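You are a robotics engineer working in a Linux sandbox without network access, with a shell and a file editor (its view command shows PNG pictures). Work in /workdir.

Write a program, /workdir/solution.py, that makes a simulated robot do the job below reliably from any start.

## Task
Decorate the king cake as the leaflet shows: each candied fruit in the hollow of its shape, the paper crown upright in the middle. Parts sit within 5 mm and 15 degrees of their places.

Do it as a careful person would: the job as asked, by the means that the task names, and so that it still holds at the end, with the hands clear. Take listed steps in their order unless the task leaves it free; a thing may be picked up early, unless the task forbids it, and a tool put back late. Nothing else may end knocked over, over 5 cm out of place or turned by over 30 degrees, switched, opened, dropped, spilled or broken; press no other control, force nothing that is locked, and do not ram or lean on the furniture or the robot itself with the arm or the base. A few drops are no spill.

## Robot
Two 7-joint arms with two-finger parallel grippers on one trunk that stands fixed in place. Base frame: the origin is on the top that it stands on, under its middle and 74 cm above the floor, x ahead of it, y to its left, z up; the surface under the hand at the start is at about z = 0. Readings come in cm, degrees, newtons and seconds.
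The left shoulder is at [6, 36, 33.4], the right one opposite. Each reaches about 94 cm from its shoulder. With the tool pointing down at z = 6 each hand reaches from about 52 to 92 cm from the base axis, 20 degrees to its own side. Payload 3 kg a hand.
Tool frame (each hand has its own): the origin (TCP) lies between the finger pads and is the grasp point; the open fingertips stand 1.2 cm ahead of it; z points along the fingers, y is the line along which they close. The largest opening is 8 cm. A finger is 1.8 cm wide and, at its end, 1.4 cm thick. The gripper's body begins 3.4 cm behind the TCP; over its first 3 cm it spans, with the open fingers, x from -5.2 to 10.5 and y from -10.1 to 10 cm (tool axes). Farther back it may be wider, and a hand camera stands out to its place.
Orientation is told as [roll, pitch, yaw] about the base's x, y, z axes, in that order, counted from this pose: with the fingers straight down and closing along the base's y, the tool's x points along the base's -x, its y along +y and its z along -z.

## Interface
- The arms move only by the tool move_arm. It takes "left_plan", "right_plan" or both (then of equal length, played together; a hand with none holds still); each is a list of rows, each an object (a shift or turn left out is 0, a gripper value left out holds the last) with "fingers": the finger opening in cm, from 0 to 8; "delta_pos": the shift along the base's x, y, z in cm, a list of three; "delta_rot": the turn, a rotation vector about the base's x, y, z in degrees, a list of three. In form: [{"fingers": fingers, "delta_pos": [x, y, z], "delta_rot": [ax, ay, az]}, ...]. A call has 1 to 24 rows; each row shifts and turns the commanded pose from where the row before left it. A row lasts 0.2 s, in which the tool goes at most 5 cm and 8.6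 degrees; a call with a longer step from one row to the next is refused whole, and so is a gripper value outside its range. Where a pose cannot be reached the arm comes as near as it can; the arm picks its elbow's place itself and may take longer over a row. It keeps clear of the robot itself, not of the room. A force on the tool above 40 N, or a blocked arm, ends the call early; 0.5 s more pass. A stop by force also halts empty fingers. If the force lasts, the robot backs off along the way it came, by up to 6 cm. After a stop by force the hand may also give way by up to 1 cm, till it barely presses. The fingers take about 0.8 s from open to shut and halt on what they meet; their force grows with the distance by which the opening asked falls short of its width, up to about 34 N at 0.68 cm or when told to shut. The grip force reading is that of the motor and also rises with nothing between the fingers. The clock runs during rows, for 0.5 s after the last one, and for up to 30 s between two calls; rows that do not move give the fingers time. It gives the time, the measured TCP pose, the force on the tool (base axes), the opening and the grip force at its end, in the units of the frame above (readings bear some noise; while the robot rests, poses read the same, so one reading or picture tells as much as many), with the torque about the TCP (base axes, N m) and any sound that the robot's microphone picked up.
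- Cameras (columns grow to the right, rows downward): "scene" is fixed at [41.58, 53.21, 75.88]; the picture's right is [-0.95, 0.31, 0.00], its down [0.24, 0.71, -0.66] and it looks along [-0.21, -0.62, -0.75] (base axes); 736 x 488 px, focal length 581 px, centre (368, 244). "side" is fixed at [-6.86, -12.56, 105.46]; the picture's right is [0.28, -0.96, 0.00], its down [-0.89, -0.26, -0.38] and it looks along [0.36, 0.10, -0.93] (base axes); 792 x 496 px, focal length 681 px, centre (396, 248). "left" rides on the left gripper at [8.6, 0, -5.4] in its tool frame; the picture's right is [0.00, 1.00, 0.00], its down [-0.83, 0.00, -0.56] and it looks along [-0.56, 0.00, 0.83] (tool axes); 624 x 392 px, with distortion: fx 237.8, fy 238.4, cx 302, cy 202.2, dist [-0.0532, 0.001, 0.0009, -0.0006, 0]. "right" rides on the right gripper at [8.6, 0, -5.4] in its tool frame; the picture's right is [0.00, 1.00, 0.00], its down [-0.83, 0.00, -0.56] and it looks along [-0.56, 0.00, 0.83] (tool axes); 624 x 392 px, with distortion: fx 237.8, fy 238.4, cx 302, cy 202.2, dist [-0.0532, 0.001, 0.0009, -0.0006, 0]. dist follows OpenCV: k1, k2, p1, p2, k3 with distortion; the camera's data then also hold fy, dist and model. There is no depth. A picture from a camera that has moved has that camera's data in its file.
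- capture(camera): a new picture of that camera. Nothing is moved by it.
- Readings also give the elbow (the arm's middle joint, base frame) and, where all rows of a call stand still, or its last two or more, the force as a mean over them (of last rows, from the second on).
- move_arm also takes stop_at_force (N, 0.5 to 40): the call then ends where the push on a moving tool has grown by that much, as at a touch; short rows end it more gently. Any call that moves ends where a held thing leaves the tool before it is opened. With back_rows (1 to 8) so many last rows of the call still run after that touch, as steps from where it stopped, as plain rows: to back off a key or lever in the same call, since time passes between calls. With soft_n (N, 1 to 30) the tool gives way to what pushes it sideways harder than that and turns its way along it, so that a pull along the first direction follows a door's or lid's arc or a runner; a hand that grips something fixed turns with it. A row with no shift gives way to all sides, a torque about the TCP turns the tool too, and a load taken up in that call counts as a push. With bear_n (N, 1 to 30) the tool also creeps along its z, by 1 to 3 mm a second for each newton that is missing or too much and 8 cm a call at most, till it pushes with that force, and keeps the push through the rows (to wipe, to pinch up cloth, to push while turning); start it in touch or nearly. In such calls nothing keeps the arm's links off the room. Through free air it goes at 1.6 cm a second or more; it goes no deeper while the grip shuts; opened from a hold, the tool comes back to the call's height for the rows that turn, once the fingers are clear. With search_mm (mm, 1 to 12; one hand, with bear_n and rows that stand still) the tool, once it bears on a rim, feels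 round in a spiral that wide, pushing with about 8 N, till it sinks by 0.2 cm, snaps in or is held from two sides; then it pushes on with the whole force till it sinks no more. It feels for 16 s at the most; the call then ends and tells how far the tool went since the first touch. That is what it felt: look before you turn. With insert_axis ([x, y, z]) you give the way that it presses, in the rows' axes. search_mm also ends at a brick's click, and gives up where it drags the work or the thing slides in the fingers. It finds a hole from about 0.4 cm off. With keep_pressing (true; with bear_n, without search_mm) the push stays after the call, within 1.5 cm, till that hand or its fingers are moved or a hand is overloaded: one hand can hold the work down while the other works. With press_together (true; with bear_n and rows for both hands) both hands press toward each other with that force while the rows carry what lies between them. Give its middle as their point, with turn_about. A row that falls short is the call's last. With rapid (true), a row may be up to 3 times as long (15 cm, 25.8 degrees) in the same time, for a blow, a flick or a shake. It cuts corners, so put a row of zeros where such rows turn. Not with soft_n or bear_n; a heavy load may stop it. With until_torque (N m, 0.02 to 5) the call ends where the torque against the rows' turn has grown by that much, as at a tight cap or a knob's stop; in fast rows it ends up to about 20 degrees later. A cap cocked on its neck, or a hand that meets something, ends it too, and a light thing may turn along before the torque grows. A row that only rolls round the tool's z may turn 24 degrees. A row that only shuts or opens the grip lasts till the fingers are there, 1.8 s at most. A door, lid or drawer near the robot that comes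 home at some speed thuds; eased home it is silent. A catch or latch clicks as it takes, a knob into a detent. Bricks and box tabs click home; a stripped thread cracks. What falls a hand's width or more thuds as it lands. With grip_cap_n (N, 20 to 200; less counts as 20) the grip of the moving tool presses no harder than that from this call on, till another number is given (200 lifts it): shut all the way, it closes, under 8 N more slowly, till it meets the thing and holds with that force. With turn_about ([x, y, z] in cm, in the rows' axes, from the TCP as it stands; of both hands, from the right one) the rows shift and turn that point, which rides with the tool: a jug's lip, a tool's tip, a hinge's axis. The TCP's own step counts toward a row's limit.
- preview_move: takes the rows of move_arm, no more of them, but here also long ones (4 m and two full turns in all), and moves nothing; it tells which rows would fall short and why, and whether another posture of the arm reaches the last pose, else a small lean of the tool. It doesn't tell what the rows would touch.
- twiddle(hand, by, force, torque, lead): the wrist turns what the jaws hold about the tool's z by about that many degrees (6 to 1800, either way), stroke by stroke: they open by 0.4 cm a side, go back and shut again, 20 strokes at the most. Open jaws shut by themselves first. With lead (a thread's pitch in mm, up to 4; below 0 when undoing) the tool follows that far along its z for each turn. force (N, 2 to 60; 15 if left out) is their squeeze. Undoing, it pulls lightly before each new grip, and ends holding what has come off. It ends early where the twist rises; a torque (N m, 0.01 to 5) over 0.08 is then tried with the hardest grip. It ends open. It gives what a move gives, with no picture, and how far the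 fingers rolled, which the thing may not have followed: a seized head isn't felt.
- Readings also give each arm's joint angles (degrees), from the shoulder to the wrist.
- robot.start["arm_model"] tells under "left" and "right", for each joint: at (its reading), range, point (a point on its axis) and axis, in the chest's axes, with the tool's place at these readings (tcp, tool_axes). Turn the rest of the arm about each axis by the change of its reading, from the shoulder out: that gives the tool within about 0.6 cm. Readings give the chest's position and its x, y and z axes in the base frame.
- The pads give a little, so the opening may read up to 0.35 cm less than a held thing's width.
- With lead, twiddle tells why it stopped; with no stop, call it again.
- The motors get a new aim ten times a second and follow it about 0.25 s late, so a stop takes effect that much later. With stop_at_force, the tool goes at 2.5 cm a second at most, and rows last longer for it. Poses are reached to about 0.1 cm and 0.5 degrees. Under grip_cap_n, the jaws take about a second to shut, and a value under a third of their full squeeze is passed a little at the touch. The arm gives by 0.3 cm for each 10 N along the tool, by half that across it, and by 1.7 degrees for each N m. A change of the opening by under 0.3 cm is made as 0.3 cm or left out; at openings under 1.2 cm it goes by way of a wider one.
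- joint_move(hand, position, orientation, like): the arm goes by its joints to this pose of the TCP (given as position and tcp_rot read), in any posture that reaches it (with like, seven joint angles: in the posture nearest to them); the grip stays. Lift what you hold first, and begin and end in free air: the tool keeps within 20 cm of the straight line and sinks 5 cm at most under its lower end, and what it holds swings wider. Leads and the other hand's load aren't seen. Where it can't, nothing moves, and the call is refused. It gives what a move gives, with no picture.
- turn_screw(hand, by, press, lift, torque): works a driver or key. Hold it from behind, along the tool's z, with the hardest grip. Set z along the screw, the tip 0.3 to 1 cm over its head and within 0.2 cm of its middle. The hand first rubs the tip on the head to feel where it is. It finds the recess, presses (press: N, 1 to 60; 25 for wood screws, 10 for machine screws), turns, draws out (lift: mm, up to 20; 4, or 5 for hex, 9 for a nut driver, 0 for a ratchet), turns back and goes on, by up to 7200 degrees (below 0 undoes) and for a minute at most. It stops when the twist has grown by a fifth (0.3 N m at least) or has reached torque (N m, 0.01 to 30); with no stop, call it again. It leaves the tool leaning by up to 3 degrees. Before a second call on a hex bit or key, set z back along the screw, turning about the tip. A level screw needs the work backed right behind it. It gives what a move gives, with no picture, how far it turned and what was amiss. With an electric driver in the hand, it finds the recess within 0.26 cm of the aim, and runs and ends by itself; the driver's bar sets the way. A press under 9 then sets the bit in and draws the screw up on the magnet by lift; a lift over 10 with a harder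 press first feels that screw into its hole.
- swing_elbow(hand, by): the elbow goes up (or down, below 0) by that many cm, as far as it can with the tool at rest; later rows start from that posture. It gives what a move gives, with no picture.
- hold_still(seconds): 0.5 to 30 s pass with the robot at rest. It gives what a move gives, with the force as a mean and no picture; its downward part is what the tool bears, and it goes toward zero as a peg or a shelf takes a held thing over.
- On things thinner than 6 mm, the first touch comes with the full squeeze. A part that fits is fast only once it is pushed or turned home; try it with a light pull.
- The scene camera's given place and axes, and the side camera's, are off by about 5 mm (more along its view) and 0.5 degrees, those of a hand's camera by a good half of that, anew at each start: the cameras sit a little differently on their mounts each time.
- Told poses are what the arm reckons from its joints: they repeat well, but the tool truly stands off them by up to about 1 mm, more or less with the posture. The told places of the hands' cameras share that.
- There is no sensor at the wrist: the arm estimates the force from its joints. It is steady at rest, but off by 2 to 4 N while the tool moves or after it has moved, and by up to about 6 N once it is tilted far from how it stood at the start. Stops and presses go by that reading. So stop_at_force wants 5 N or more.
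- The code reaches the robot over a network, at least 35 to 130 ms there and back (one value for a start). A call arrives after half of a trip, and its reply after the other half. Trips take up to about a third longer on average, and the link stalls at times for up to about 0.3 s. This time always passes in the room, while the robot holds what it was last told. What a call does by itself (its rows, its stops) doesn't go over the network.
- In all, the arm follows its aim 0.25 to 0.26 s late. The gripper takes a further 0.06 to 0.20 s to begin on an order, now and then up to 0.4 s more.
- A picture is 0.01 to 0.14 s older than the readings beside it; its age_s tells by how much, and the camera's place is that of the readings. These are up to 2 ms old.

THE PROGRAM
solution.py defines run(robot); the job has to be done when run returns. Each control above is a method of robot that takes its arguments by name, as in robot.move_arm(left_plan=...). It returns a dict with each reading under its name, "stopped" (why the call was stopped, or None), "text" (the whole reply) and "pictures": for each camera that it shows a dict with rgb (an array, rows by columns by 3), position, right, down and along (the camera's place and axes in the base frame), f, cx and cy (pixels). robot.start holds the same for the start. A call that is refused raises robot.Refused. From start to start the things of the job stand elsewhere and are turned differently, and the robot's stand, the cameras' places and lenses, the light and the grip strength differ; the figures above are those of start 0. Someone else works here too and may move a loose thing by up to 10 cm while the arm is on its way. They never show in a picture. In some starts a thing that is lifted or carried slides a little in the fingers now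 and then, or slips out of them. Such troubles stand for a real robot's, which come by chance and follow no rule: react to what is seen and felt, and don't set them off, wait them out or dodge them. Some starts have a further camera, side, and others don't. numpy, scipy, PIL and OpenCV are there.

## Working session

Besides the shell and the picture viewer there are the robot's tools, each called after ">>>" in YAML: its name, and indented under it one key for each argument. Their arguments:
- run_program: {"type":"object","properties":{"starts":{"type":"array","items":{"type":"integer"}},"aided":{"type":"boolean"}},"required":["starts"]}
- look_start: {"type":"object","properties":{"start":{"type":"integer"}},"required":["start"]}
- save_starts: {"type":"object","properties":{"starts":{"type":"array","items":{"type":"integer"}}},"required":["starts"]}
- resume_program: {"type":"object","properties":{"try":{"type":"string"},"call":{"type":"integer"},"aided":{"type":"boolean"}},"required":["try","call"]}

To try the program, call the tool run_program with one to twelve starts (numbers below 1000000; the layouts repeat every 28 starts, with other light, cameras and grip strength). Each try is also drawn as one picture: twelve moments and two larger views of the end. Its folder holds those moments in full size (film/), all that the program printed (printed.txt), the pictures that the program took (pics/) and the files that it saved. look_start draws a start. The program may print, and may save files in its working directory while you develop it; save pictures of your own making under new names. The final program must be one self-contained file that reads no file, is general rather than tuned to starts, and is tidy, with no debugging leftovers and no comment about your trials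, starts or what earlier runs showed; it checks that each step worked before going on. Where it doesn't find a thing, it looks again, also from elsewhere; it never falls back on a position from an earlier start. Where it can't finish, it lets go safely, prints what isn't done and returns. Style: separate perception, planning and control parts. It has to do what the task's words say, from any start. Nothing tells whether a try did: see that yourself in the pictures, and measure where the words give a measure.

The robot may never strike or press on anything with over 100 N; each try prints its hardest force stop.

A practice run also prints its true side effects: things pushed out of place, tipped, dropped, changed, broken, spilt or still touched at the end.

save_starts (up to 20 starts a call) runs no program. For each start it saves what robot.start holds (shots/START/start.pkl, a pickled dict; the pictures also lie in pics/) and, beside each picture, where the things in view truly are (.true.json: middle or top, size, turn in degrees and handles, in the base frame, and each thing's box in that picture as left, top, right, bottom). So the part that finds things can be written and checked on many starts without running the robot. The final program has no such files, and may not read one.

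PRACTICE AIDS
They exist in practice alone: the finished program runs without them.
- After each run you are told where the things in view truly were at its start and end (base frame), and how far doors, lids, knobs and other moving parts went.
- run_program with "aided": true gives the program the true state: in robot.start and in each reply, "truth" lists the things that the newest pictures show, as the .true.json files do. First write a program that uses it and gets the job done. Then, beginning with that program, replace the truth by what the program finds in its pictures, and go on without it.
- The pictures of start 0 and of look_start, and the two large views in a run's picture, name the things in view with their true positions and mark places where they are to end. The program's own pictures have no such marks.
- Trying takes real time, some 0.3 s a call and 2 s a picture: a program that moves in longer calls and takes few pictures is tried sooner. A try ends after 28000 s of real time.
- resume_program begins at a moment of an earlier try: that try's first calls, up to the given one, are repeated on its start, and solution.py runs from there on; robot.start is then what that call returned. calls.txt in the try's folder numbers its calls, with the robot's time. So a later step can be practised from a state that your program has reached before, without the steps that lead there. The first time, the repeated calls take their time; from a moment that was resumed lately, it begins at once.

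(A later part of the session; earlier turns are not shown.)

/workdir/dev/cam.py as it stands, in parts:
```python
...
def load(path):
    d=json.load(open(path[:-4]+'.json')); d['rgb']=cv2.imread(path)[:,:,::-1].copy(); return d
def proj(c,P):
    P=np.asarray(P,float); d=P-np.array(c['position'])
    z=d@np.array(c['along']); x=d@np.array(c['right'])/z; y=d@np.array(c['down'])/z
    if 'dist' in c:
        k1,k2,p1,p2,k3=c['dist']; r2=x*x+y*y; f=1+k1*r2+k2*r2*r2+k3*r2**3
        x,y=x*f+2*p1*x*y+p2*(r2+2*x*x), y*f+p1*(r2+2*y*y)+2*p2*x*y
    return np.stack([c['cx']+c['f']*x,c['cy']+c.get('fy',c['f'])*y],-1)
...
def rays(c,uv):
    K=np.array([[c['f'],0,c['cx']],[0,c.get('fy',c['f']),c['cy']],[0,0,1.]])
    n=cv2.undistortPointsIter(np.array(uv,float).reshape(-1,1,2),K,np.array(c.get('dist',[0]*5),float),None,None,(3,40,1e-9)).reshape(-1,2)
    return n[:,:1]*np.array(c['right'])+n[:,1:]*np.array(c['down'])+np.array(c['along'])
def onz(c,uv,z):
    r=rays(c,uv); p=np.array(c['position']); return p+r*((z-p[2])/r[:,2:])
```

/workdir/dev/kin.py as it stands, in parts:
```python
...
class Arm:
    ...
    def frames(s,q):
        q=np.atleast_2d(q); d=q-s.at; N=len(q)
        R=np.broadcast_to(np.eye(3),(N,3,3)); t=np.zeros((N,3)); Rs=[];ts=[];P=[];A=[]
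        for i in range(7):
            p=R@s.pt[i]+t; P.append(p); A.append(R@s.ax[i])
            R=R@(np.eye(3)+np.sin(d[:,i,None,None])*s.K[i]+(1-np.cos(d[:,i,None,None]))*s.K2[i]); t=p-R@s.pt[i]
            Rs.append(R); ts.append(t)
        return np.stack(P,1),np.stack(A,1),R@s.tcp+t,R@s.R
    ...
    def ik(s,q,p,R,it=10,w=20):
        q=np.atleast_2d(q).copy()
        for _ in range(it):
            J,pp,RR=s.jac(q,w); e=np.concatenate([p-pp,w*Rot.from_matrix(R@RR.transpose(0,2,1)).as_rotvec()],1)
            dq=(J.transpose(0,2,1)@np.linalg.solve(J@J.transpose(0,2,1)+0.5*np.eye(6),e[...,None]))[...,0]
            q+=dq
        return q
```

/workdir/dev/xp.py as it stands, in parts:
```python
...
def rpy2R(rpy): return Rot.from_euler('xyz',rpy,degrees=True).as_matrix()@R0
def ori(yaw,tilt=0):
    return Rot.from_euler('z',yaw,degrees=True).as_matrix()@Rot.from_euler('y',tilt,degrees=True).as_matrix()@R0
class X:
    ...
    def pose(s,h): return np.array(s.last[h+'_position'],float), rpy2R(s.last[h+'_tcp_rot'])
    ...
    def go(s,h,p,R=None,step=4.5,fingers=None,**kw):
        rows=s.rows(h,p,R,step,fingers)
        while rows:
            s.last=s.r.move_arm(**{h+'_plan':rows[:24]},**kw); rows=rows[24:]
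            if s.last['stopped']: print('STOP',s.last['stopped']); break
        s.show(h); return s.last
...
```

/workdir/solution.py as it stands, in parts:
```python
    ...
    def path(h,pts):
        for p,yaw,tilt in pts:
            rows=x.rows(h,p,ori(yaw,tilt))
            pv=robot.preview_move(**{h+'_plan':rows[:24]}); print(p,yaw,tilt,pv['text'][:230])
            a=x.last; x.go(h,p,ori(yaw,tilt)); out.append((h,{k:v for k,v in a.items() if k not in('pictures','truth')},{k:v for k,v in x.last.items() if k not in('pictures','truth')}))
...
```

```bash
cd /workdir; grep -v "^right\|^left" runs/006_start21/printed.txt | grep -v "every row" | grep '^\[' | cut -c1-260; python3 - <<'E'
import sys,pickle; sys.path.insert(0,'dev')
from kin import *; from xp import rpy2R
np.set_printoptions(precision=1,suppress=True,linewidth=200)
out,st=pickle.load(open('runs/006_start21/mv.pkl','rb'))
for h,a,b in out:
    A=Arm(st,h); q=np.radians(a[h+'_joint angles']); qb=np.radians(b[h+'_joint angles'])
    p0,R0=np.array(a[h+'_position']),rpy2R(a[h+'_tcp_rot']); p1,R1=np.array(b[h+'_position']),rpy2R(b[h+'_tcp_rot'])
    rv=Rot.from_matrix(R1@R0.T).as_rotvec()
    for t in np.linspace(0,1,30)[1:]: q=A.ik(q,p0+t*(p1-p0),Rot.from_rotvec(rv*t).as_matrix()@R0,3)
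    print(h[0],p1,np.array(b[h+'_tcp_rot']),'act',np.degrees(qb),'diff',np.degrees(qb-q[0]),'fk',np.round(np.linalg.norm(A.frames(qb)[2][0]-p1),2))
E
```

```text
[35, -45, 14] 60 -20 left hand would fall short: row 3, 4, 5, 6, 7 (row 3: the arm would meet the other arm; short by 2.3 cm and 2.0 degrees; no clear posture reaches the last pose from here)
[26, -48, 12] 0 -20 left hand would fall short: row 1, 2, 3, 4, 5, 6, 7, 8 (row 1: the arm would meet the other arm; short by 2.8 cm and 8.0 degrees; no clear posture reaches the last pose from here)
[-15.5, -12.5, -30.8, 153.0, -10.3, 38.1, 2.5]
[-15.5, -12.5, -30.8, 153.0, -10.3, 38.1, 2.5]
l [44.9 -5.  30. ] [-0.2 -0.2  0.1] act [ 34.2   4.7  12.6 117.7  -1.3  57.4  47.5] diff [-0.2 -0.   0.2  0.  -0.1 -0.  -0. ] fk 0.03
l [ 35.1 -18.   13.9] [ 0.2  0.1 -0.3] act [ 46.7  26.7  15.6 113.  -10.5  41.8  68.3] diff [-0.3 -0.1  0.3  0.  -0.2  0.   0.1] fk 0.1
l [ 35.  -18.   14.1] [-0.1  0.2 60.5] act [ 68.9  25.7  -7.5 113.6   5.1  40.8 118.8] diff [ 12.2   0.1 -12.7  -0.    8.4   0.   -5.6] fk 0.08
l [ 35.  -27.3  14. ] [ 0.3 -6.8 60.2] act [ 86.9  43.9 -25.9  86.3  14.6  58.1 118.9] diff [ 13.4   2.9 -17.2  -0.3  14.1   1.1  -7.7] fk 0.08
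l [ 35.  -27.3  14.1] [ 0.2 -6.7 60.2] act [ 86.9  43.9 -25.9  86.4  14.6  58.  118.8] diff [-0.   0.1 -0.  -0.1 -0.   0.1 -0. ] fk 0.07
l [ 30. -10.  14.] [-0.6 -0.1 -0.6] act [ 79.4  13.5 -16.5 134.1   7.4  32.7  56.6] diff [-1.5 -0.1  1.4  0.  -0.7  0.   0.5] fk 0.08
l [38.1 20.  16. ] [0.5 0.  0.5] act [ 58.4 -15.2 -35.5 162.7 -18.   31.3  39.9] diff [ 0.7 -0.1 -0.8 -0.1 -0.5  0.2  0.3] fk 0.04
l [38.  20.  15.9] [  0.1   0.1 -90.1] act [ 73.6 -19.5 -53.2 162.4 -29.6  33.1 -42.6] diff [ 0.7 -0.3 -1.  -0.  -0.8  0.2  0.5] fk 0.06
l [37.9 20.  16. ] [  -0.1   -0.2 -169.9] act [  86.2  -28.1  -68.   160.8  -43.5   39.4 -112.7] diff [-0.1  0.  -0.   0.   0.   0.  -0.1] fk 0.09
l [38.  20.1 16. ] [ -0.1  19.9 -90.1] act [ 76.3 -11.1 -45.3 154.9 -33.2  49.4 -32.2] diff [-1.5  0.2  1.5  0.   0.4 -0.1 -0.2] fk 0.05
l [40.  30.  30.1] [0.  0.1 0. ] act [ 47.7 -42.3 -36.  155.3 -26.1  63.7  31.7] diff [ 0.9 -0.4 -0.8 -0.1 -0.6  0.3  0.5] fk 0.02
r [ 12. -78.  25.] [ -0.1   0.1 -29.9] act [-86.4 -14.7   4.7 148.    1.5  46.6 -53. ] diff [ 1.2 -0.  -1.1  0.1 -0.3 -0.1  0.3] fk 0.09
r [ 35.  -72.   13.9] [ 0.   0.  -0.2] act [-68.    5.9  16.3 144.9  -3.4  29.5 -48.5] diff [ 3.3 -0.2 -3.2  0.1  0.7 -0.  -0.5] fk 0.1
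r [ 35. -72.   6.] [ 0.   0.  -0.3] act [-68.8  19.3  14.9 143.5 -15.5  18.5 -39.7] diff [-3.8  0.4  3.2 -0.1 -3.4  0.3  2.4] fk 0.08
r [ 35.  -72.   14.1] [ 0.2 19.8 30.5] act [-61.1   8.1  14.1 140.  -33.   41.6 -50.9] diff [ 0.8 -0.  -0.8  0.   0.1 -0.2 -0.1] fk 0.1
r [ 29.9 -55.   14. ] [-0.5 25.  -0.5] act [-51.3  -8.1  19.5 158.8 -13.8  50.9 -21.3] diff [ 1.8  0.1 -1.8 -0.  -0.3  0.1  0.3] fk 0.05
r [ 26. -48.  12.] [ 0.6 25.2  0.4] act [-46.9 -15.7  24.5 170.5  -4.5  47.2 -21. ] diff [-1.9 -0.2  2.3 -0.   1.  -0.  -0.7] fk 0.03
r [ 26.1 -48.   11.9] [-0.3 24.8 29.9] act [ -3.1 -18.8 -21.5 173.9 -37.9  46.4 -20.7] diff [ 40.3   1.3 -48.1  -1.7 -22.3   6.5  15.3] fk 0.04
r [ 27.  -44.   12.1] [  0.   25.1 -30.4] act [ -2.6 -16.2 -23.  170.5  -4.4  49.6  10.5] diff [-0.7  0.1  0.9 -0.   0.3  0.1 -0.3] fk 0.03
r [ 38.  -40.   11.9] [ 0.   0.2 60.7] act [ 14.8 -10.8 -25.9 169.8 -13.9  20.6 -58.4] diff [-0.7  0.   1.  -0.   0.7  0.  -0.4] fk 0.06
r [ 35.  -17.9  12. ] [ 0.   0.  -0.8] act [ 24.9  -7.3   7.8 166.7   2.7  20.5  30.8] diff [-0.8  0.   0.9 -0.1  0.2  0.  -0.2] fk 0.1
r [ 28.  -14.    8.1] [ 0.1 19.9  0.5] act [ 32.    2.2   9.5 161.   23.   34.2  20.1] diff [ 0.2  0.  -0.2  0.   0.1  0.  -0.1] fk 0.04
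r [ 40. -40.  20.] [0.3 0.  0.4] act [  5.9 -24.  -14.4 164.8  -8.8  38.9  -0.9] diff [ 2.1 -0.2 -2.2 -0.  -1.5  0.1  1.1] fk 0.07
```

```bash
cd /workdir; cat > solution.py <<'E'
import sys; sys.path.insert(0,'/workdir/dev')
from xp import *
from kin import *
import re
def run(robot):
    x=X(robot); np.set_printoptions(precision=1,suppress=True)
    def probe(h,via,to,R,n=20):
        p0,Ra=x.pose(h); via=np.array(via,float); to=np.array(to,float)
        rows=[{'delta_pos':list(via-p0),'delta_rot':list(Rot.from_matrix(R@Ra.T).as_rotvec(degrees=True))}]+[{'delta_pos':list((to-via)/n)}]*n
        t=robot.preview_move(**{h+'_plan':rows})['text']
        m=re.search(r'\(row (\d+): (.*?); short by ([\d.]+) cm and ([\d.]+) degrees(.*)\)',t)
        if not m: return 'ok' if 'every' in t else t
        k=int(m.group(1)); d=(to-via)/np.linalg.norm(to-via)
        return (k,(via+(to-via)*(k-1)/n-d*float(m.group(3))).round(1).tolist(),m.group(2),m.group(4),m.group(5)[:70])
    x.go('right',[45,-36,35],ori(0)); x.go('left',[35,10,25],ori(0))
    for z in (4,10):
      for yaw,tilt in ((0,0),(-90,0),(-90,-20),(-90,-40),(-45,-30)):
        print('L to rbase',z,yaw,tilt,probe('left',[25,-5,z],[8,-30,z],ori(yaw,tilt)))
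    x.go('right',[30,-50,35],ori(-30))
    for yaw,tilt in ((0,0),(-90,0),(-90,-30)):
        print('L to rbase2',yaw,tilt,probe('left',[25,-5,4],[8,-30,4],ori(yaw,tilt)))
    for yaw,tilt in ((0,0),(-90,0),(0,30),(90,0)):
        print('L to pole',yaw,tilt,probe('left',[28,0,4],[0,0,4],ori(yaw,tilt)))
        print('L to (3,-12.6)',yaw,tilt,probe('left',[28,-12.6,4],[0,-12.6,4],ori(yaw,tilt)))
    for yaw,tilt in ((0,0),(0,15),(0,30),(0,45),(0,60),(90,0),(180,-30)):
        print('L to own',yaw,tilt,probe('left',[42,30,4],[8,35,4],ori(yaw,tilt)))
    x.go('left',[35,45,35],ori(0)); x.go('right',[38,-15,25],ori(30))
    for yaw,tilt in ((80,0),(80,20),(80,40),(80,60),(45,40),(0,40),(170,0),(-10,0)):
        for c in ((8.1,-21.5),(3.1,-12.6),(9.2,-14.8)):
            print('R to crown',c,yaw,tilt,probe('right',[c[0]+20,c[1]+8,10],[*c,4],ori(yaw,tilt)))
    A=Arm(robot.start,'left'); q=np.radians(x.last['left_joint angles']); p,R=x.pose('left')
    for d in (20,-40,60):
        like=q.copy(); like[2]+=np.radians(d); like[0]-=np.radians(d); like=A.ik(like,p+[0,-5,0],R,30)[0]
        r=robot.joint_move(hand='left',position=list(p+[0,-5,0]),orientation=x.last['left_tcp_rot'],like=list(np.degrees(like))); print(np.degrees(like),r['left_joint angles'],r['time_s'],r['left_position'])
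    r=robot.swing_elbow(hand='left',by=20); print(r['left_joint angles'],r['time_s'],r['left_position'],r['text'][-200:])
E
```

```text
(no output)
```

>>> run_program:
  starts: [0]

```text
start 0: the program ran to its end; ended at 22 s after 61 calls; force stops 0; side effects: none; picture: runs/007_start0/film.png
truly, at the start (base frame, cm): candied orange middle [25.5, 19.3, 1.2], turned 29.0 degrees; candied cherry middle [29.9, -40.5, 1.4], turned -3.0 degrees; candied pumpkin strip middle [32.5, 14.2, 1.1], turned 21.0 degrees; candied fig middle [40.0, -31.9, 1.8], turned -13.0 degrees; candied orange middle [35.6, -39.4, 1.2], turned 33.0 degrees; candied cherry middle [36.5, 21.8, 1.4], turned 31.0 degrees; candied pumpkin strip middle [28.4, -33.9, 1.1], turned 35.0 degrees; candied fig middle [26.4, 13.0, 1.8], turned -3.0 degrees; candied orange middle [37.9, 15.2, 1.2], turned -4.0 degrees; candied cherry middle [31.1, 20.4, 1.4], turned 11.0 degrees; candied pumpkin strip middle [41.3, -38.3, 1.1], turned -11.0 degrees; candied fig middle [34.3, -32.8, 1.8], turned 28.0 degrees; paper crown middle [19.9, -57.4, 2.0], turned 5.0 degrees; leaflet middle [61.4, -4.1, 13.3], turned -94.0 degrees; king cake middle [33.7, -8.0, 2.8], turned -90.0 degrees; fruit dish middle [34.7, -36.1, 0.6], turned -78.0 degrees
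truly, at the end (base frame, cm): candied orange middle [25.5, 19.3, 1.2], turned 29.0 degrees; candied cherry middle [29.9, -40.5, 1.4], turned -3.0 degrees; candied pumpkin strip middle [32.5, 14.2, 1.1], turned 21.0 degrees; candied fig middle [40.0, -31.9, 1.8], turned -13.0 degrees; candied orange middle [35.6, -39.4, 1.2], turned 33.0 degrees; candied cherry middle [36.5, 21.8, 1.4], turned 31.0 degrees; candied pumpkin strip middle [28.4, -33.9, 1.1], turned 35.0 degrees; candied fig middle [26.4, 13.0, 1.8], turned -3.0 degrees; candied orange middle [37.9, 15.2, 1.2], turned -4.0 degrees; candied cherry middle [31.1, 20.4, 1.4], turned 11.0 degrees; candied pumpkin strip middle [41.3, -38.3, 1.1], turned -11.0 degrees; candied fig middle [34.3, -32.8, 1.8], turned 28.0 degrees; paper crown middle [19.9, -57.4, 2.0], turned 5.0 degrees; king cake middle [33.7, -8.0, 2.8], turned -90.0 degrees; leaflet middle [61.4, -4.1, 13.3], turned -94.0 degrees; cinnamon shaker middle [34.7, 45.5, 4.1], turned -90.0 degrees
2, 154.4, 20.2, 49.8, -11.8] None []
R to crown (8.1, -21.5) 80 0 (9, [21.2, -16.3, 7.9], 'joint 4 at its end (1 is at the shoulder)', '0.0', '; no clear posture reaches the last pose from here')
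R to crown (3.1, -12.6) 80 0 ok
R to crown (9.2, -14.8) 80 0 ok
R to crown (8.1, -21.5) 80 20 (17, [13.4, -19.4, 5.6], "the arm would meet the robot's body", '0.0', '; no clear posture reaches the last pose from here; it does with the t')
R to crown (3.1, -12.6) 80 20 ok
R to crown (9.2, -14.8) 80 20 ok
R to crown (8.1, -21.5) 80 40 ok
R to crown (3.1, -12.6) 80 40 (15, [9.5, -10.1, 5.9], "the arm would meet the robot's body", '0.0', '; another posture of the arm reaches the last pose')
R to crown (9.2, -14.8) 80 40 ok
R to crown (8.1, -21.5) 80 60 ok
R to crown (3.1, -12.6) 80 60 (13, [12.0, -9.0, 6.7], "the arm would meet the robot's body", '0.0', '; no clear posture reaches the last pose from here; it does with the t')
R to crown (9.2, -14.8) 80 60 ok
R to crown (8.1, -21.5) 45 40 ok
R to crown (3.1, -12.6) 45 40 (17, [8.2, -10.6, 5.5], "the arm would meet the robot's body", '0.0', '; no clear posture reaches the last pose from here; it does with the t')
R to crown (9.2, -14.8) 45 40 ok
R to crown (8.1, -21.5) 0 40 (17, [12.7, -19.6, 5.4], 'joint 4 at its end (1 is at the shoulder)', '0.0', '; no clear posture reaches the last pose from here')
R to crown (3.1, -12.6) 0 40 ok
R to crown (9.2, -14.8) 0 40 ok
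R to crown (8.1, -21.5) 170 0 (9, [21.1, -16.3, 7.9], 'joint 4 at its end (1 is at the shoulder)', '0.0', '; no clear posture reaches the last pose from here')
R to crown (3.1, -12.6) 170 0 ok
R to crown (9.2, -14.8) 170 0 ok
R to crown (8.1, -21.5) -10 0 (9, [21.2, -16.3, 7.9], 'joint 4 at its end (1 is at the shoulder)', '0.0', '; no clear posture reaches the last pose from here')
R to crown (3.1, -12.6) -10 0 ok
R to crown (9.2, -14.8) -10 0 ok
[  1.2 -49.6  -7.8 157.9  -6.2  71.6  -1.8] [0.7, -49.7, -7.3, 157.9, -5.9, 71.6, -2.1] 16.6 [34.98, 39.96, 35.06]
[ 30.2 -57.7 -31.3 156.4 -26.6  78.4  18.1] [27.7, -56.7, -29.4, 156.8, -25.1, 77.2, 16.5] 18.2 [35.05, 39.97, 35.05]
[-24.6 -50.7  14.4 157.7  11.7  72.5 -18.8] [-23.2, -50.4, 13.2, 157.7, 10.6, 72.4, -18.1] 20.4 [35.01, 39.95, 35.06]
[-13.8, -49.4, 5.2, 157.9, 4.1, 71.5, -11.8] 21.6 [35.0, 39.97, 35.08] 
right_joint angles: [-1.7, -27.0, 36.1, 154.5, 20.3, 49.8, -11.8]
right_elbow: [-2.2, -30.89, 64.59]
chest position: [0.01, -0.0, 33.4]
chest axes: [[1.0, 0.0, 0.0], [0.0, 1.0, 0.0], [0.0, 0.0, 1.0]]
```

```bash
cd /workdir; grep "^L to" runs/007_start0/printed.txt | sed -e 's/the arm would meet//; s/no clear posture reaches the last pose from here/NOPOSE/; s/(1 is at the shoulder)//' | cut -c1-150
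```

```text
L to rbase 4 0 0 (13, [15.4, -19.1, 4.0], " the robot's body", '0.0', '; NOPOSE')
L to rbase 4 -90 0 (14, [14.4, -20.6, 4.0], ' the other arm', '0.0', '; NOPOSE')
L to rbase 4 -90 -20 (16, [12.5, -23.3, 4.0], " the robot's body", '0.0', '; NOPOSE')
L to rbase 4 -90 -40 (16, [12.7, -23.1, 4.0], ' the other arm', '0.0', '; NOPOSE')
L to rbase 4 -45 -30 (13, [15.2, -19.3, 4.0], " the robot's body", '0.0', '; NOPOSE')
L to rbase 10 0 0 (13, [15.4, -19.1, 10.0], " the robot's body", '0.0', '; NOPOSE')
L to rbase 10 -90 0 (13, [15.3, -19.3, 10.0], ' the other arm', '0.0', '; NOPOSE')
L to rbase 10 -90 -20 (17, [11.8, -24.4, 10.0], " the robot's body", '0.0', '; NOPOSE')
L to rbase 10 -90 -40 (16, [12.7, -23.1, 10.0], ' the other arm', '0.0', '; NOPOSE')
L to rbase 10 -45 -30 (13, [15.2, -19.3, 10.0], " the robot's body", '0.0', '; NOPOSE')
L to rbase2 0 0 (13, [15.5, -19.0, 4.0], " the robot's body", '0.0', '; NOPOSE')
L to rbase2 -90 0 (14, [14.7, -20.2, 4.0], ' the other arm', '0.0', '; NOPOSE')
L to rbase2 -90 -30 (17, [11.9, -24.3, 4.0], " the robot's body", '0.0', '; NOPOSE')
L to pole 0 0 (12, [13.0, 0.0, 4.0], " the robot's body", '0.0', '; NOPOSE')
L to (3,-12.6) 0 0 (17, [7.0, -12.6, 4.0], " the robot's body", '0.0', '; NOPOSE; it does with the t')
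L to pole -90 0 (12, [13.4, 0.0, 4.0], " the robot's body", '0.0', '; NOPOSE')
L to (3,-12.6) -90 0 (19, [3.5, -12.6, 4.0], " the robot's body", '0.0', '; NOPOSE; it does with the t')
L to pole 0 30 (17, [7.1, 0.0, 4.0], " the robot's body", '0.0', '; NOPOSE')
L to (3,-12.6) 0 30 (21, [1.1, -12.6, 4.0], " the robot's body", '0.0', '; NOPOSE; it does with the t')
L to pole 90 0 (11, [15.0, 0.0, 4.0], " the robot's body", '0.0', '; NOPOSE')
L to (3,-12.6) 90 0 (4, [24.2, -12.6, 4.0], " the robot's body", '0.0', '; NOPOSE; it does with the t')
L to own 0 0 (11, [26.9, 32.2, 4.0], 'joint 4 at its end ', '0.0', '; NOPOSE')
L to own 0 15 (12, [24.8, 32.5, 4.0], " the robot's body", '0.0', '; NOPOSE')
L to own 0 30 (13, [23.1, 32.8, 4.0], 'joint 4 at its end ', '0.0', '; NOPOSE')
L to own 0 45 (15, [19.5, 33.3, 4.0], " the robot's body", '0.0', '; NOPOSE')
L to own 0 60 (16, [17.5, 33.6, 4.0], " the robot's body", '0.0', '; NOPOSE')
L to own 90 0 (11, [26.5, 32.3, 4.0], 'joint 4, 6 at its end ', '0.0', '; NOPOSE')
L to own 180 -30 (1, [45.2, 29.5, 4.0], 'joint 2, 7 at its end ', '19.0', '; NOPOSE')
```

```bash
cd /workdir; python3 - <<'E'
import sys,pickle; sys.path.insert(0,'dev')
from cam import *
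np.set_printoptions(precision=1,suppress=True,linewidth=200)
L=lambda s,c: pickle.load(open(f'shots/{s}/start.pkl','rb'))['pictures'][c]
def M(s,c,u,v):
    p=L(s,c); h,w=p['rgb'].shape[:2]; return p,[(u%660)*w/660,(v%430)*h/430]
def tri(obs):
    A=np.zeros((3,3));b=np.zeros(3)
    for p,uv in obs:
        r=rays(p,[uv])[0]; r/=np.linalg.norm(r); m=np.eye(3)-np.outer(r,r); A+=m;b+=m@p['position']
    return np.linalg.solve(A,b)
for s,c,top,bot in ((20,'scene',[(1532,524),(1700,486)],[(1594,686),(1745,616)]),(11,'scene',[(895,46)],[(838,282),(962,178)]),(23,'side',[(686,990),(865,965)],[(798,1196),(934,1100)])):
    print(s,[onz(M(s,c,*t)[0],[M(s,c,*t)[1]],26.5)[0] for t in top],[onz(M(s,c,*t)[0],[M(s,c,*t)[1]],0)[0] for t in bot])
print('bracket front top', tri([(L(0,'scene'),(465,211)),(L(0,'side'),(336,390))]))
print('bracket back top', tri([(L(0,'scene'),(572,196)),(L(0,'side'),(294,500))]))
# fridge / microwave front corner, seen in side views of 4 and 5 (cake y=2) 
print('micro',tri([M(4,'side',1198,503),M(8,'side',1828,944)]),tri([M(4,'side',1202,633),M(8,'side',1826,1053)]), L(4,'side')['position'],L(8,'side')['position'])
print('micro',tri([M(4,'side',1198,503),M(1,'scene',1232,28)]), tri([M(9,'side',551,162),M(11,'side',1236,52)]))
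# cake profile by photo-consistency
P='runs/003_start0/pics/'; cs=[load(P+f+'.png') for f in ['002_left','004_left','006_left','009_left','011_left','013_left']]+[load('runs/004_start0/pics/'+f+'.png') for f in ['036_left','016_left']]
C=np.array([33.7,-7.85]); a=np.radians(np.arange(0,360,0.5))
from scipy.ndimage import gaussian_filter1d as gf
def ring(c,r,z):
    uv=proj(c,np.stack([C[0]+r*np.cos(a),C[1]+r*np.sin(a),z+0*a],1)).astype(np.float32)
    v=np.log(cv2.remap(c['rgb'],uv[None,:,0],uv[None,:,1],cv2.INTER_LINEAR)[0].astype(float)+8)[:,1]
    ok=(uv[:,1]>2)&(uv[:,1]<265)&(uv[:,0]>2)&(uv[:,0]<620)
    v=gf(v,2,mode='wrap')-gf(v,16,mode='wrap'); return v,ok
def score(r,z):
    R=[ring(c,r,z) for c in cs]; s=[]
    for i in range(len(R)):
        for j in range(i):
            m=R[i][1]&R[j][1]
            if m.sum()>150: s.append(np.corrcoef(R[i][0][m],R[j][0][m])[0,1])
    return np.mean(s)
for r in (4.4,4.6,4.8,5,5.3,5.6,6,7,8,9,10,10.5,11,11.4):
    zs=np.arange(0.5,6.2,0.1); sc=[score(r,z) for z in zs]; print(r,round(zs[np.argmax(sc)],1),round(max(sc),2),end=' | ')
E
```

```text
20 [array([ 65.4, -22.8,  26.5]), array([ 64.3, -62.5,  26.5])] [array([ 51.6, -23.6,   0. ]), array([ 51.9, -64.9,   0. ])]
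11 [array([ 69.4, -60. ,  26.5])] [array([ 54.3, -18.6,   0. ]), array([ 53.4, -58.3,   0. ])]
23 [array([63.7, 27.3, 26.5]), array([ 59.7, -12. ,  26.5])] [array([49.6, 27. ,  0. ]), array([ 47.9, -16.5,   0. ])]
bracket front top [ 7.8 -0.3 13. ]
bracket back top [-8.   1.3 13.2]
micro [-19.2   5.9  50. ] [-31.4  -1.7   7.8] [ 42.1 139.4 100.1] [ 50.9 132.2 119.1]
micro [-54.1 -63.9  27. ] [-33.4 -39.   12.1]
4.4 2.9 0.51 | 4.6 3.6 0.56 | 4.8 4.5 0.54 | 5 4.4 0.57 | 5.3 4.7 0.49 | 5.6 5.3 0.61 | 6 5.3 0.76 | 7 5.5 0.65 | 8 5.6 0.67 | 9 5.6 0.74 | 10 5.4 0.76 | 10.5 5.0 0.67 | 11 4.4 0.45 | 11.4 4.0 0.3 | 
```

```bash
cd /workdir; cat > solution.py <<'E'
import sys; sys.path.insert(0,'/workdir/dev')
from xp import *
def run(robot):
    x=X(robot); h='left'; C=np.array([33.7,-8.])
    x.go(h,[38,-5,25]); x.go(h,[*C,12],fingers=0.3)
    def touch(p,yaw,w,z0,z1):
        x.go(h,[*p,9],ori(yaw),fingers=w); x.go(h,[*p,z0],step=1)
        f0=x.last[h+'_ft_force']; z=z0; out=[]
        while z>z1:
            z-=0.2; x.last=robot.move_arm(left_plan=[{'delta_pos':[0,0,-0.2]}]); f=x.last[h+'_ft_force']; out.append((x.last[h+'_position'][2],f[2]))
            if f[2]-f0[2]>6: break
        print('TOUCH',np.round(p,1),yaw,w,out[-6:]); x.go(h,[*p,9],step=2)
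    touch(C,0,1.0,2.6,0.8)
    for w in (5.6,6.0,6.6,7.4): touch(C,0,w,6.6,1.8)
    touch(C,15,6.0,6.6,1.8); touch(C,-40,6.0,6.6,1.8)
    for a,w in ((0,1.4),(60,2.0),(30,2.8),(-30,2.2)):
        touch(C+8.4*np.array([np.cos(np.radians(a)),np.sin(np.radians(a))]),a,w+0.6,7.4,6.0)
    touch(C+[8.4,0],-90,4.3,7.4,5.6)
E
```

```text
(no output)
```

>>> run_program:
  starts: [0]

```text
start 0: the program ran to its end; ended at 131 s after 132 calls; force stops 1, the hardest at 40 N; side effects: none; picture: runs/008_start0/film.png
truly, at the start (base frame, cm): candied orange middle [25.5, 19.3, 1.2], turned 29.0 degrees; candied cherry middle [29.9, -40.5, 1.4], turned -3.0 degrees; candied pumpkin strip middle [32.5, 14.2, 1.1], turned 21.0 degrees; candied fig middle [40.0, -31.9, 1.8], turned -13.0 degrees; candied orange middle [35.6, -39.4, 1.2], turned 33.0 degrees; candied cherry middle [36.5, 21.8, 1.4], turned 31.0 degrees; candied pumpkin strip middle [28.4, -33.9, 1.1], turned 35.0 degrees; candied fig middle [26.4, 13.0, 1.8], turned -3.0 degrees; candied orange middle [37.9, 15.2, 1.2], turned -4.0 degrees; candied cherry middle [31.1, 20.4, 1.4], turned 11.0 degrees; candied pumpkin strip middle [41.3, -38.3, 1.1], turned -11.0 degrees; candied fig middle [34.3, -32.8, 1.8], turned 28.0 degrees; paper crown middle [19.9, -57.4, 2.0], turned 5.0 degrees; leaflet middle [61.4, -4.1, 13.3], turned -94.0 degrees; king cake middle [33.7, -8.0, 2.8], turned -90.0 degrees; fruit dish middle [34.7, -36.1, 0.6], turned -78.0 degrees
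truly, at the end (base frame, cm): candied orange middle [25.5, 19.3, 1.2], turned 29.0 degrees; candied cherry middle [29.9, -40.5, 1.4], turned -3.0 degrees; candied pumpkin strip middle [32.5, 14.2, 1.1], turned 21.0 degrees; candied fig middle [40.0, -31.9, 1.8], turned -13.0 degrees; candied orange middle [35.6, -39.4, 1.2], turned 33.0 degrees; candied cherry middle [36.5, 21.8, 1.4], turned 31.0 degrees; candied pumpkin strip middle [28.4, -33.9, 1.1], turned 35.0 degrees; candied fig middle [26.4, 13.0, 1.8], turned -3.0 degrees; candied orange middle [37.9, 15.2, 1.2], turned -4.0 degrees; candied cherry middle [31.1, 20.4, 1.4], turned 11.0 degrees; candied pumpkin strip middle [41.3, -38.3, 1.1], turned -11.0 degrees; candied fig middle [34.3, -32.8, 1.8], turned 28.0 degrees; paper crown middle [19.9, -57.4, 2.0], turned 5.0 degrees; king cake middle [33.5, -7.9, 2.8], turned -90.0 degrees; leaflet middle [61.4, -4.1, 13.3], turned -94.0 degrees; fruit dish middle [31.7, 17.3, 0.6], turned -78.0 degrees
03, -8.02, 9.03] [0.0, 0.4, 0.0] F [1.0, 1.5, -1.8] open 1.98 0.1 q [41.8, 26.1, 8.6, 122.8, -6.6, 31.8, 55.2] None []
left 89.8 [42.11, -8.0, 7.33] [0.1, 0.3, -0.1] F [1.9, 1.4, 0.2] open 1.98 0.1 q [42.1, 28.3, 8.1, 122.4, -7.2, 30.0, 55.4] None []
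TOUCH [42.1 -8. ] 0 2.0 [(7.16, 0.6), (7.03, 0.6), (6.84, 0.5), (6.79, 8.6)]
left 94.1 [42.1, -8.0, 8.84] [0.0, 0.3, -0.1] F [1.6, 0.9, -2.0] open 1.98 0.0 q [41.8, 26.3, 8.5, 122.8, -6.8, 31.5, 55.1] None []
left 96.3 [37.94, -0.68, 8.99] [0.0, 0.0, 60.2] F [2.6, 0.8, -0.2] open 2.58 0.1 q [51.9, 16.2, -2.7, 139.9, 1.7, 23.9, 108.0] None []
left 97.6 [37.87, -0.8, 7.41] [0.1, -0.1, 60.0] F [1.7, 2.3, -0.5] open 2.58 0.0 q [51.8, 18.7, -2.4, 139.4, 2.0, 22.0, 107.7] None []
TOUCH [37.9 -0.7] 60 2.6 [(7.23, -0.1), (7.03, 0.0), (6.84, 0.9), (6.83, 12.9)]
left 102.0 [37.87, -0.64, 8.73] [0.1, -0.1, 60.0] F [0.5, 2.1, -1.2] open 2.58 0.0 q [51.8, 16.6, -2.6, 139.9, 1.8, 23.7, 107.7] None []
left 103.8 [40.99, -3.86, 9.05] [0.0, 0.0, 30.0] F [1.2, 3.2, -1.7] open 3.38 0.2 q [45.9, 21.1, 2.6, 131.2, -2.1, 27.8, 80.2] None []
left 104.8 [41.0, -3.78, 7.4] [0.0, 0.0, 30.0] F [0.0, 1.0, -0.5] open 3.38 0.0 q [46.0, 23.4, 2.5, 130.9, -2.3, 25.8, 80.4] None []
TOUCH [41.  -3.8] 30 3.4 [(7.2, 0.0), (7.01, -0.3), (6.84, 2.4), (6.71, 7.6)]
left 110.6 [41.04, -3.83, 8.87] [0.1, 0.0, 30.0] F [0.9, 0.0, -3.6] open 3.38 0.1 q [45.9, 21.4, 2.6, 131.1, -2.1, 27.6, 80.2] None []
left 112.8 [40.87, -12.29, 9.04] [0.1, 0.1, -30.0] F [-1.1, 2.7, -1.6] open 2.77 0.0 q [40.0, 29.9, 14.0, 116.9, -12.4, 34.7, 32.6] None []
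left 113.8 [41.07, -12.16, 7.36] [0.1, 0.0, -29.7] F [0.8, 1.5, 0.4] open 2.77 0.2 q [40.3, 32.0, 13.3, 116.5, -13.0, 33.0, 33.0] None []
TOUCH [ 41.  -12.2] -30 2.8000000000000003 [(6.95, 0.3), (6.83, -0.4), (6.82, 5.2), (6.71, 5.8), (6.57, 2.5), (6.43, 16.2)]
left 120.5 [40.96, -12.22, 8.53] [0.1, 0.0, -29.7] F [1.9, 2.1, -4.2] open 2.77 0.1 q [40.1, 30.5, 13.8, 116.9, -12.6, 34.0, 32.7] None []
left 122.7 [42.11, -8.0, 9.08] [-0.5, -0.1, -90.4] F [0.6, 1.4, -2.4] open 4.26 0.1 q [24.1, 28.6, 25.6, 122.2, -21.2, 33.7, -25.5] None []
left 123.7 [42.15, -8.0, 7.39] [-0.5, -0.1, -90.1] F [0.4, 0.7, -1.8] open 4.26 0.0 q [25.2, 30.8, 24.3, 121.7, -22.6, 32.1, -24.3] None []
TOUCH [42.1 -8. ] -90 4.3 [(7.18, -0.8), (6.99, -1.7), (6.78, -1.8), (6.57, -1.2), (6.46, -0.7), (6.21, 6.5)]
left 131.4 [42.11, -7.91, 8.98] [-0.1, -0.2, -90.2] F [2.0, 2.1, -3.8] open 4.26 0.0 q [24.4, 28.6, 25.3, 122.5, -21.6, 33.1, -25.0] None []
```

```bash
cd /workdir; grep -A0 "TOUCH\|STOP" runs/008_start0/printed.txt | head -9 | cut -c1-200
```

```text
TOUCH [33.7 -8. ] 0 1.0 [(2.39, 0.2), (2.17, 0.5), (2.1, 4.0), (2.02, 1.3), (1.99, 26.1)]
--
TOUCH [33.7 -8. ] 0 5.6 [(4.37, -0.2), (4.2, 0.3), (4.0, 0.9), (3.83, 2.0), (3.78, 4.0), (3.69, 6.7)]
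--
TOUCH [33.7 -8. ] 0 6.0 [(5.21, 0.3), (5.02, 0.1), (4.78, 0.5), (4.65, 2.9), (4.53, 4.3), (4.44, 6.7)]
--
TOUCH [33.7 -8. ] 0 6.6 [(5.85, 0.2), (5.64, -0.2), (5.46, -0.1), (5.34, 3.1), (5.31, 2.6), (5.32, 10.8)]
--
TOUCH [33.7 -8. ] 0 7.4 [(6.44, -2.6), (6.19, -2.9), (5.98, -2.5), (5.88, -1.1), (5.86, 3.7)]
```

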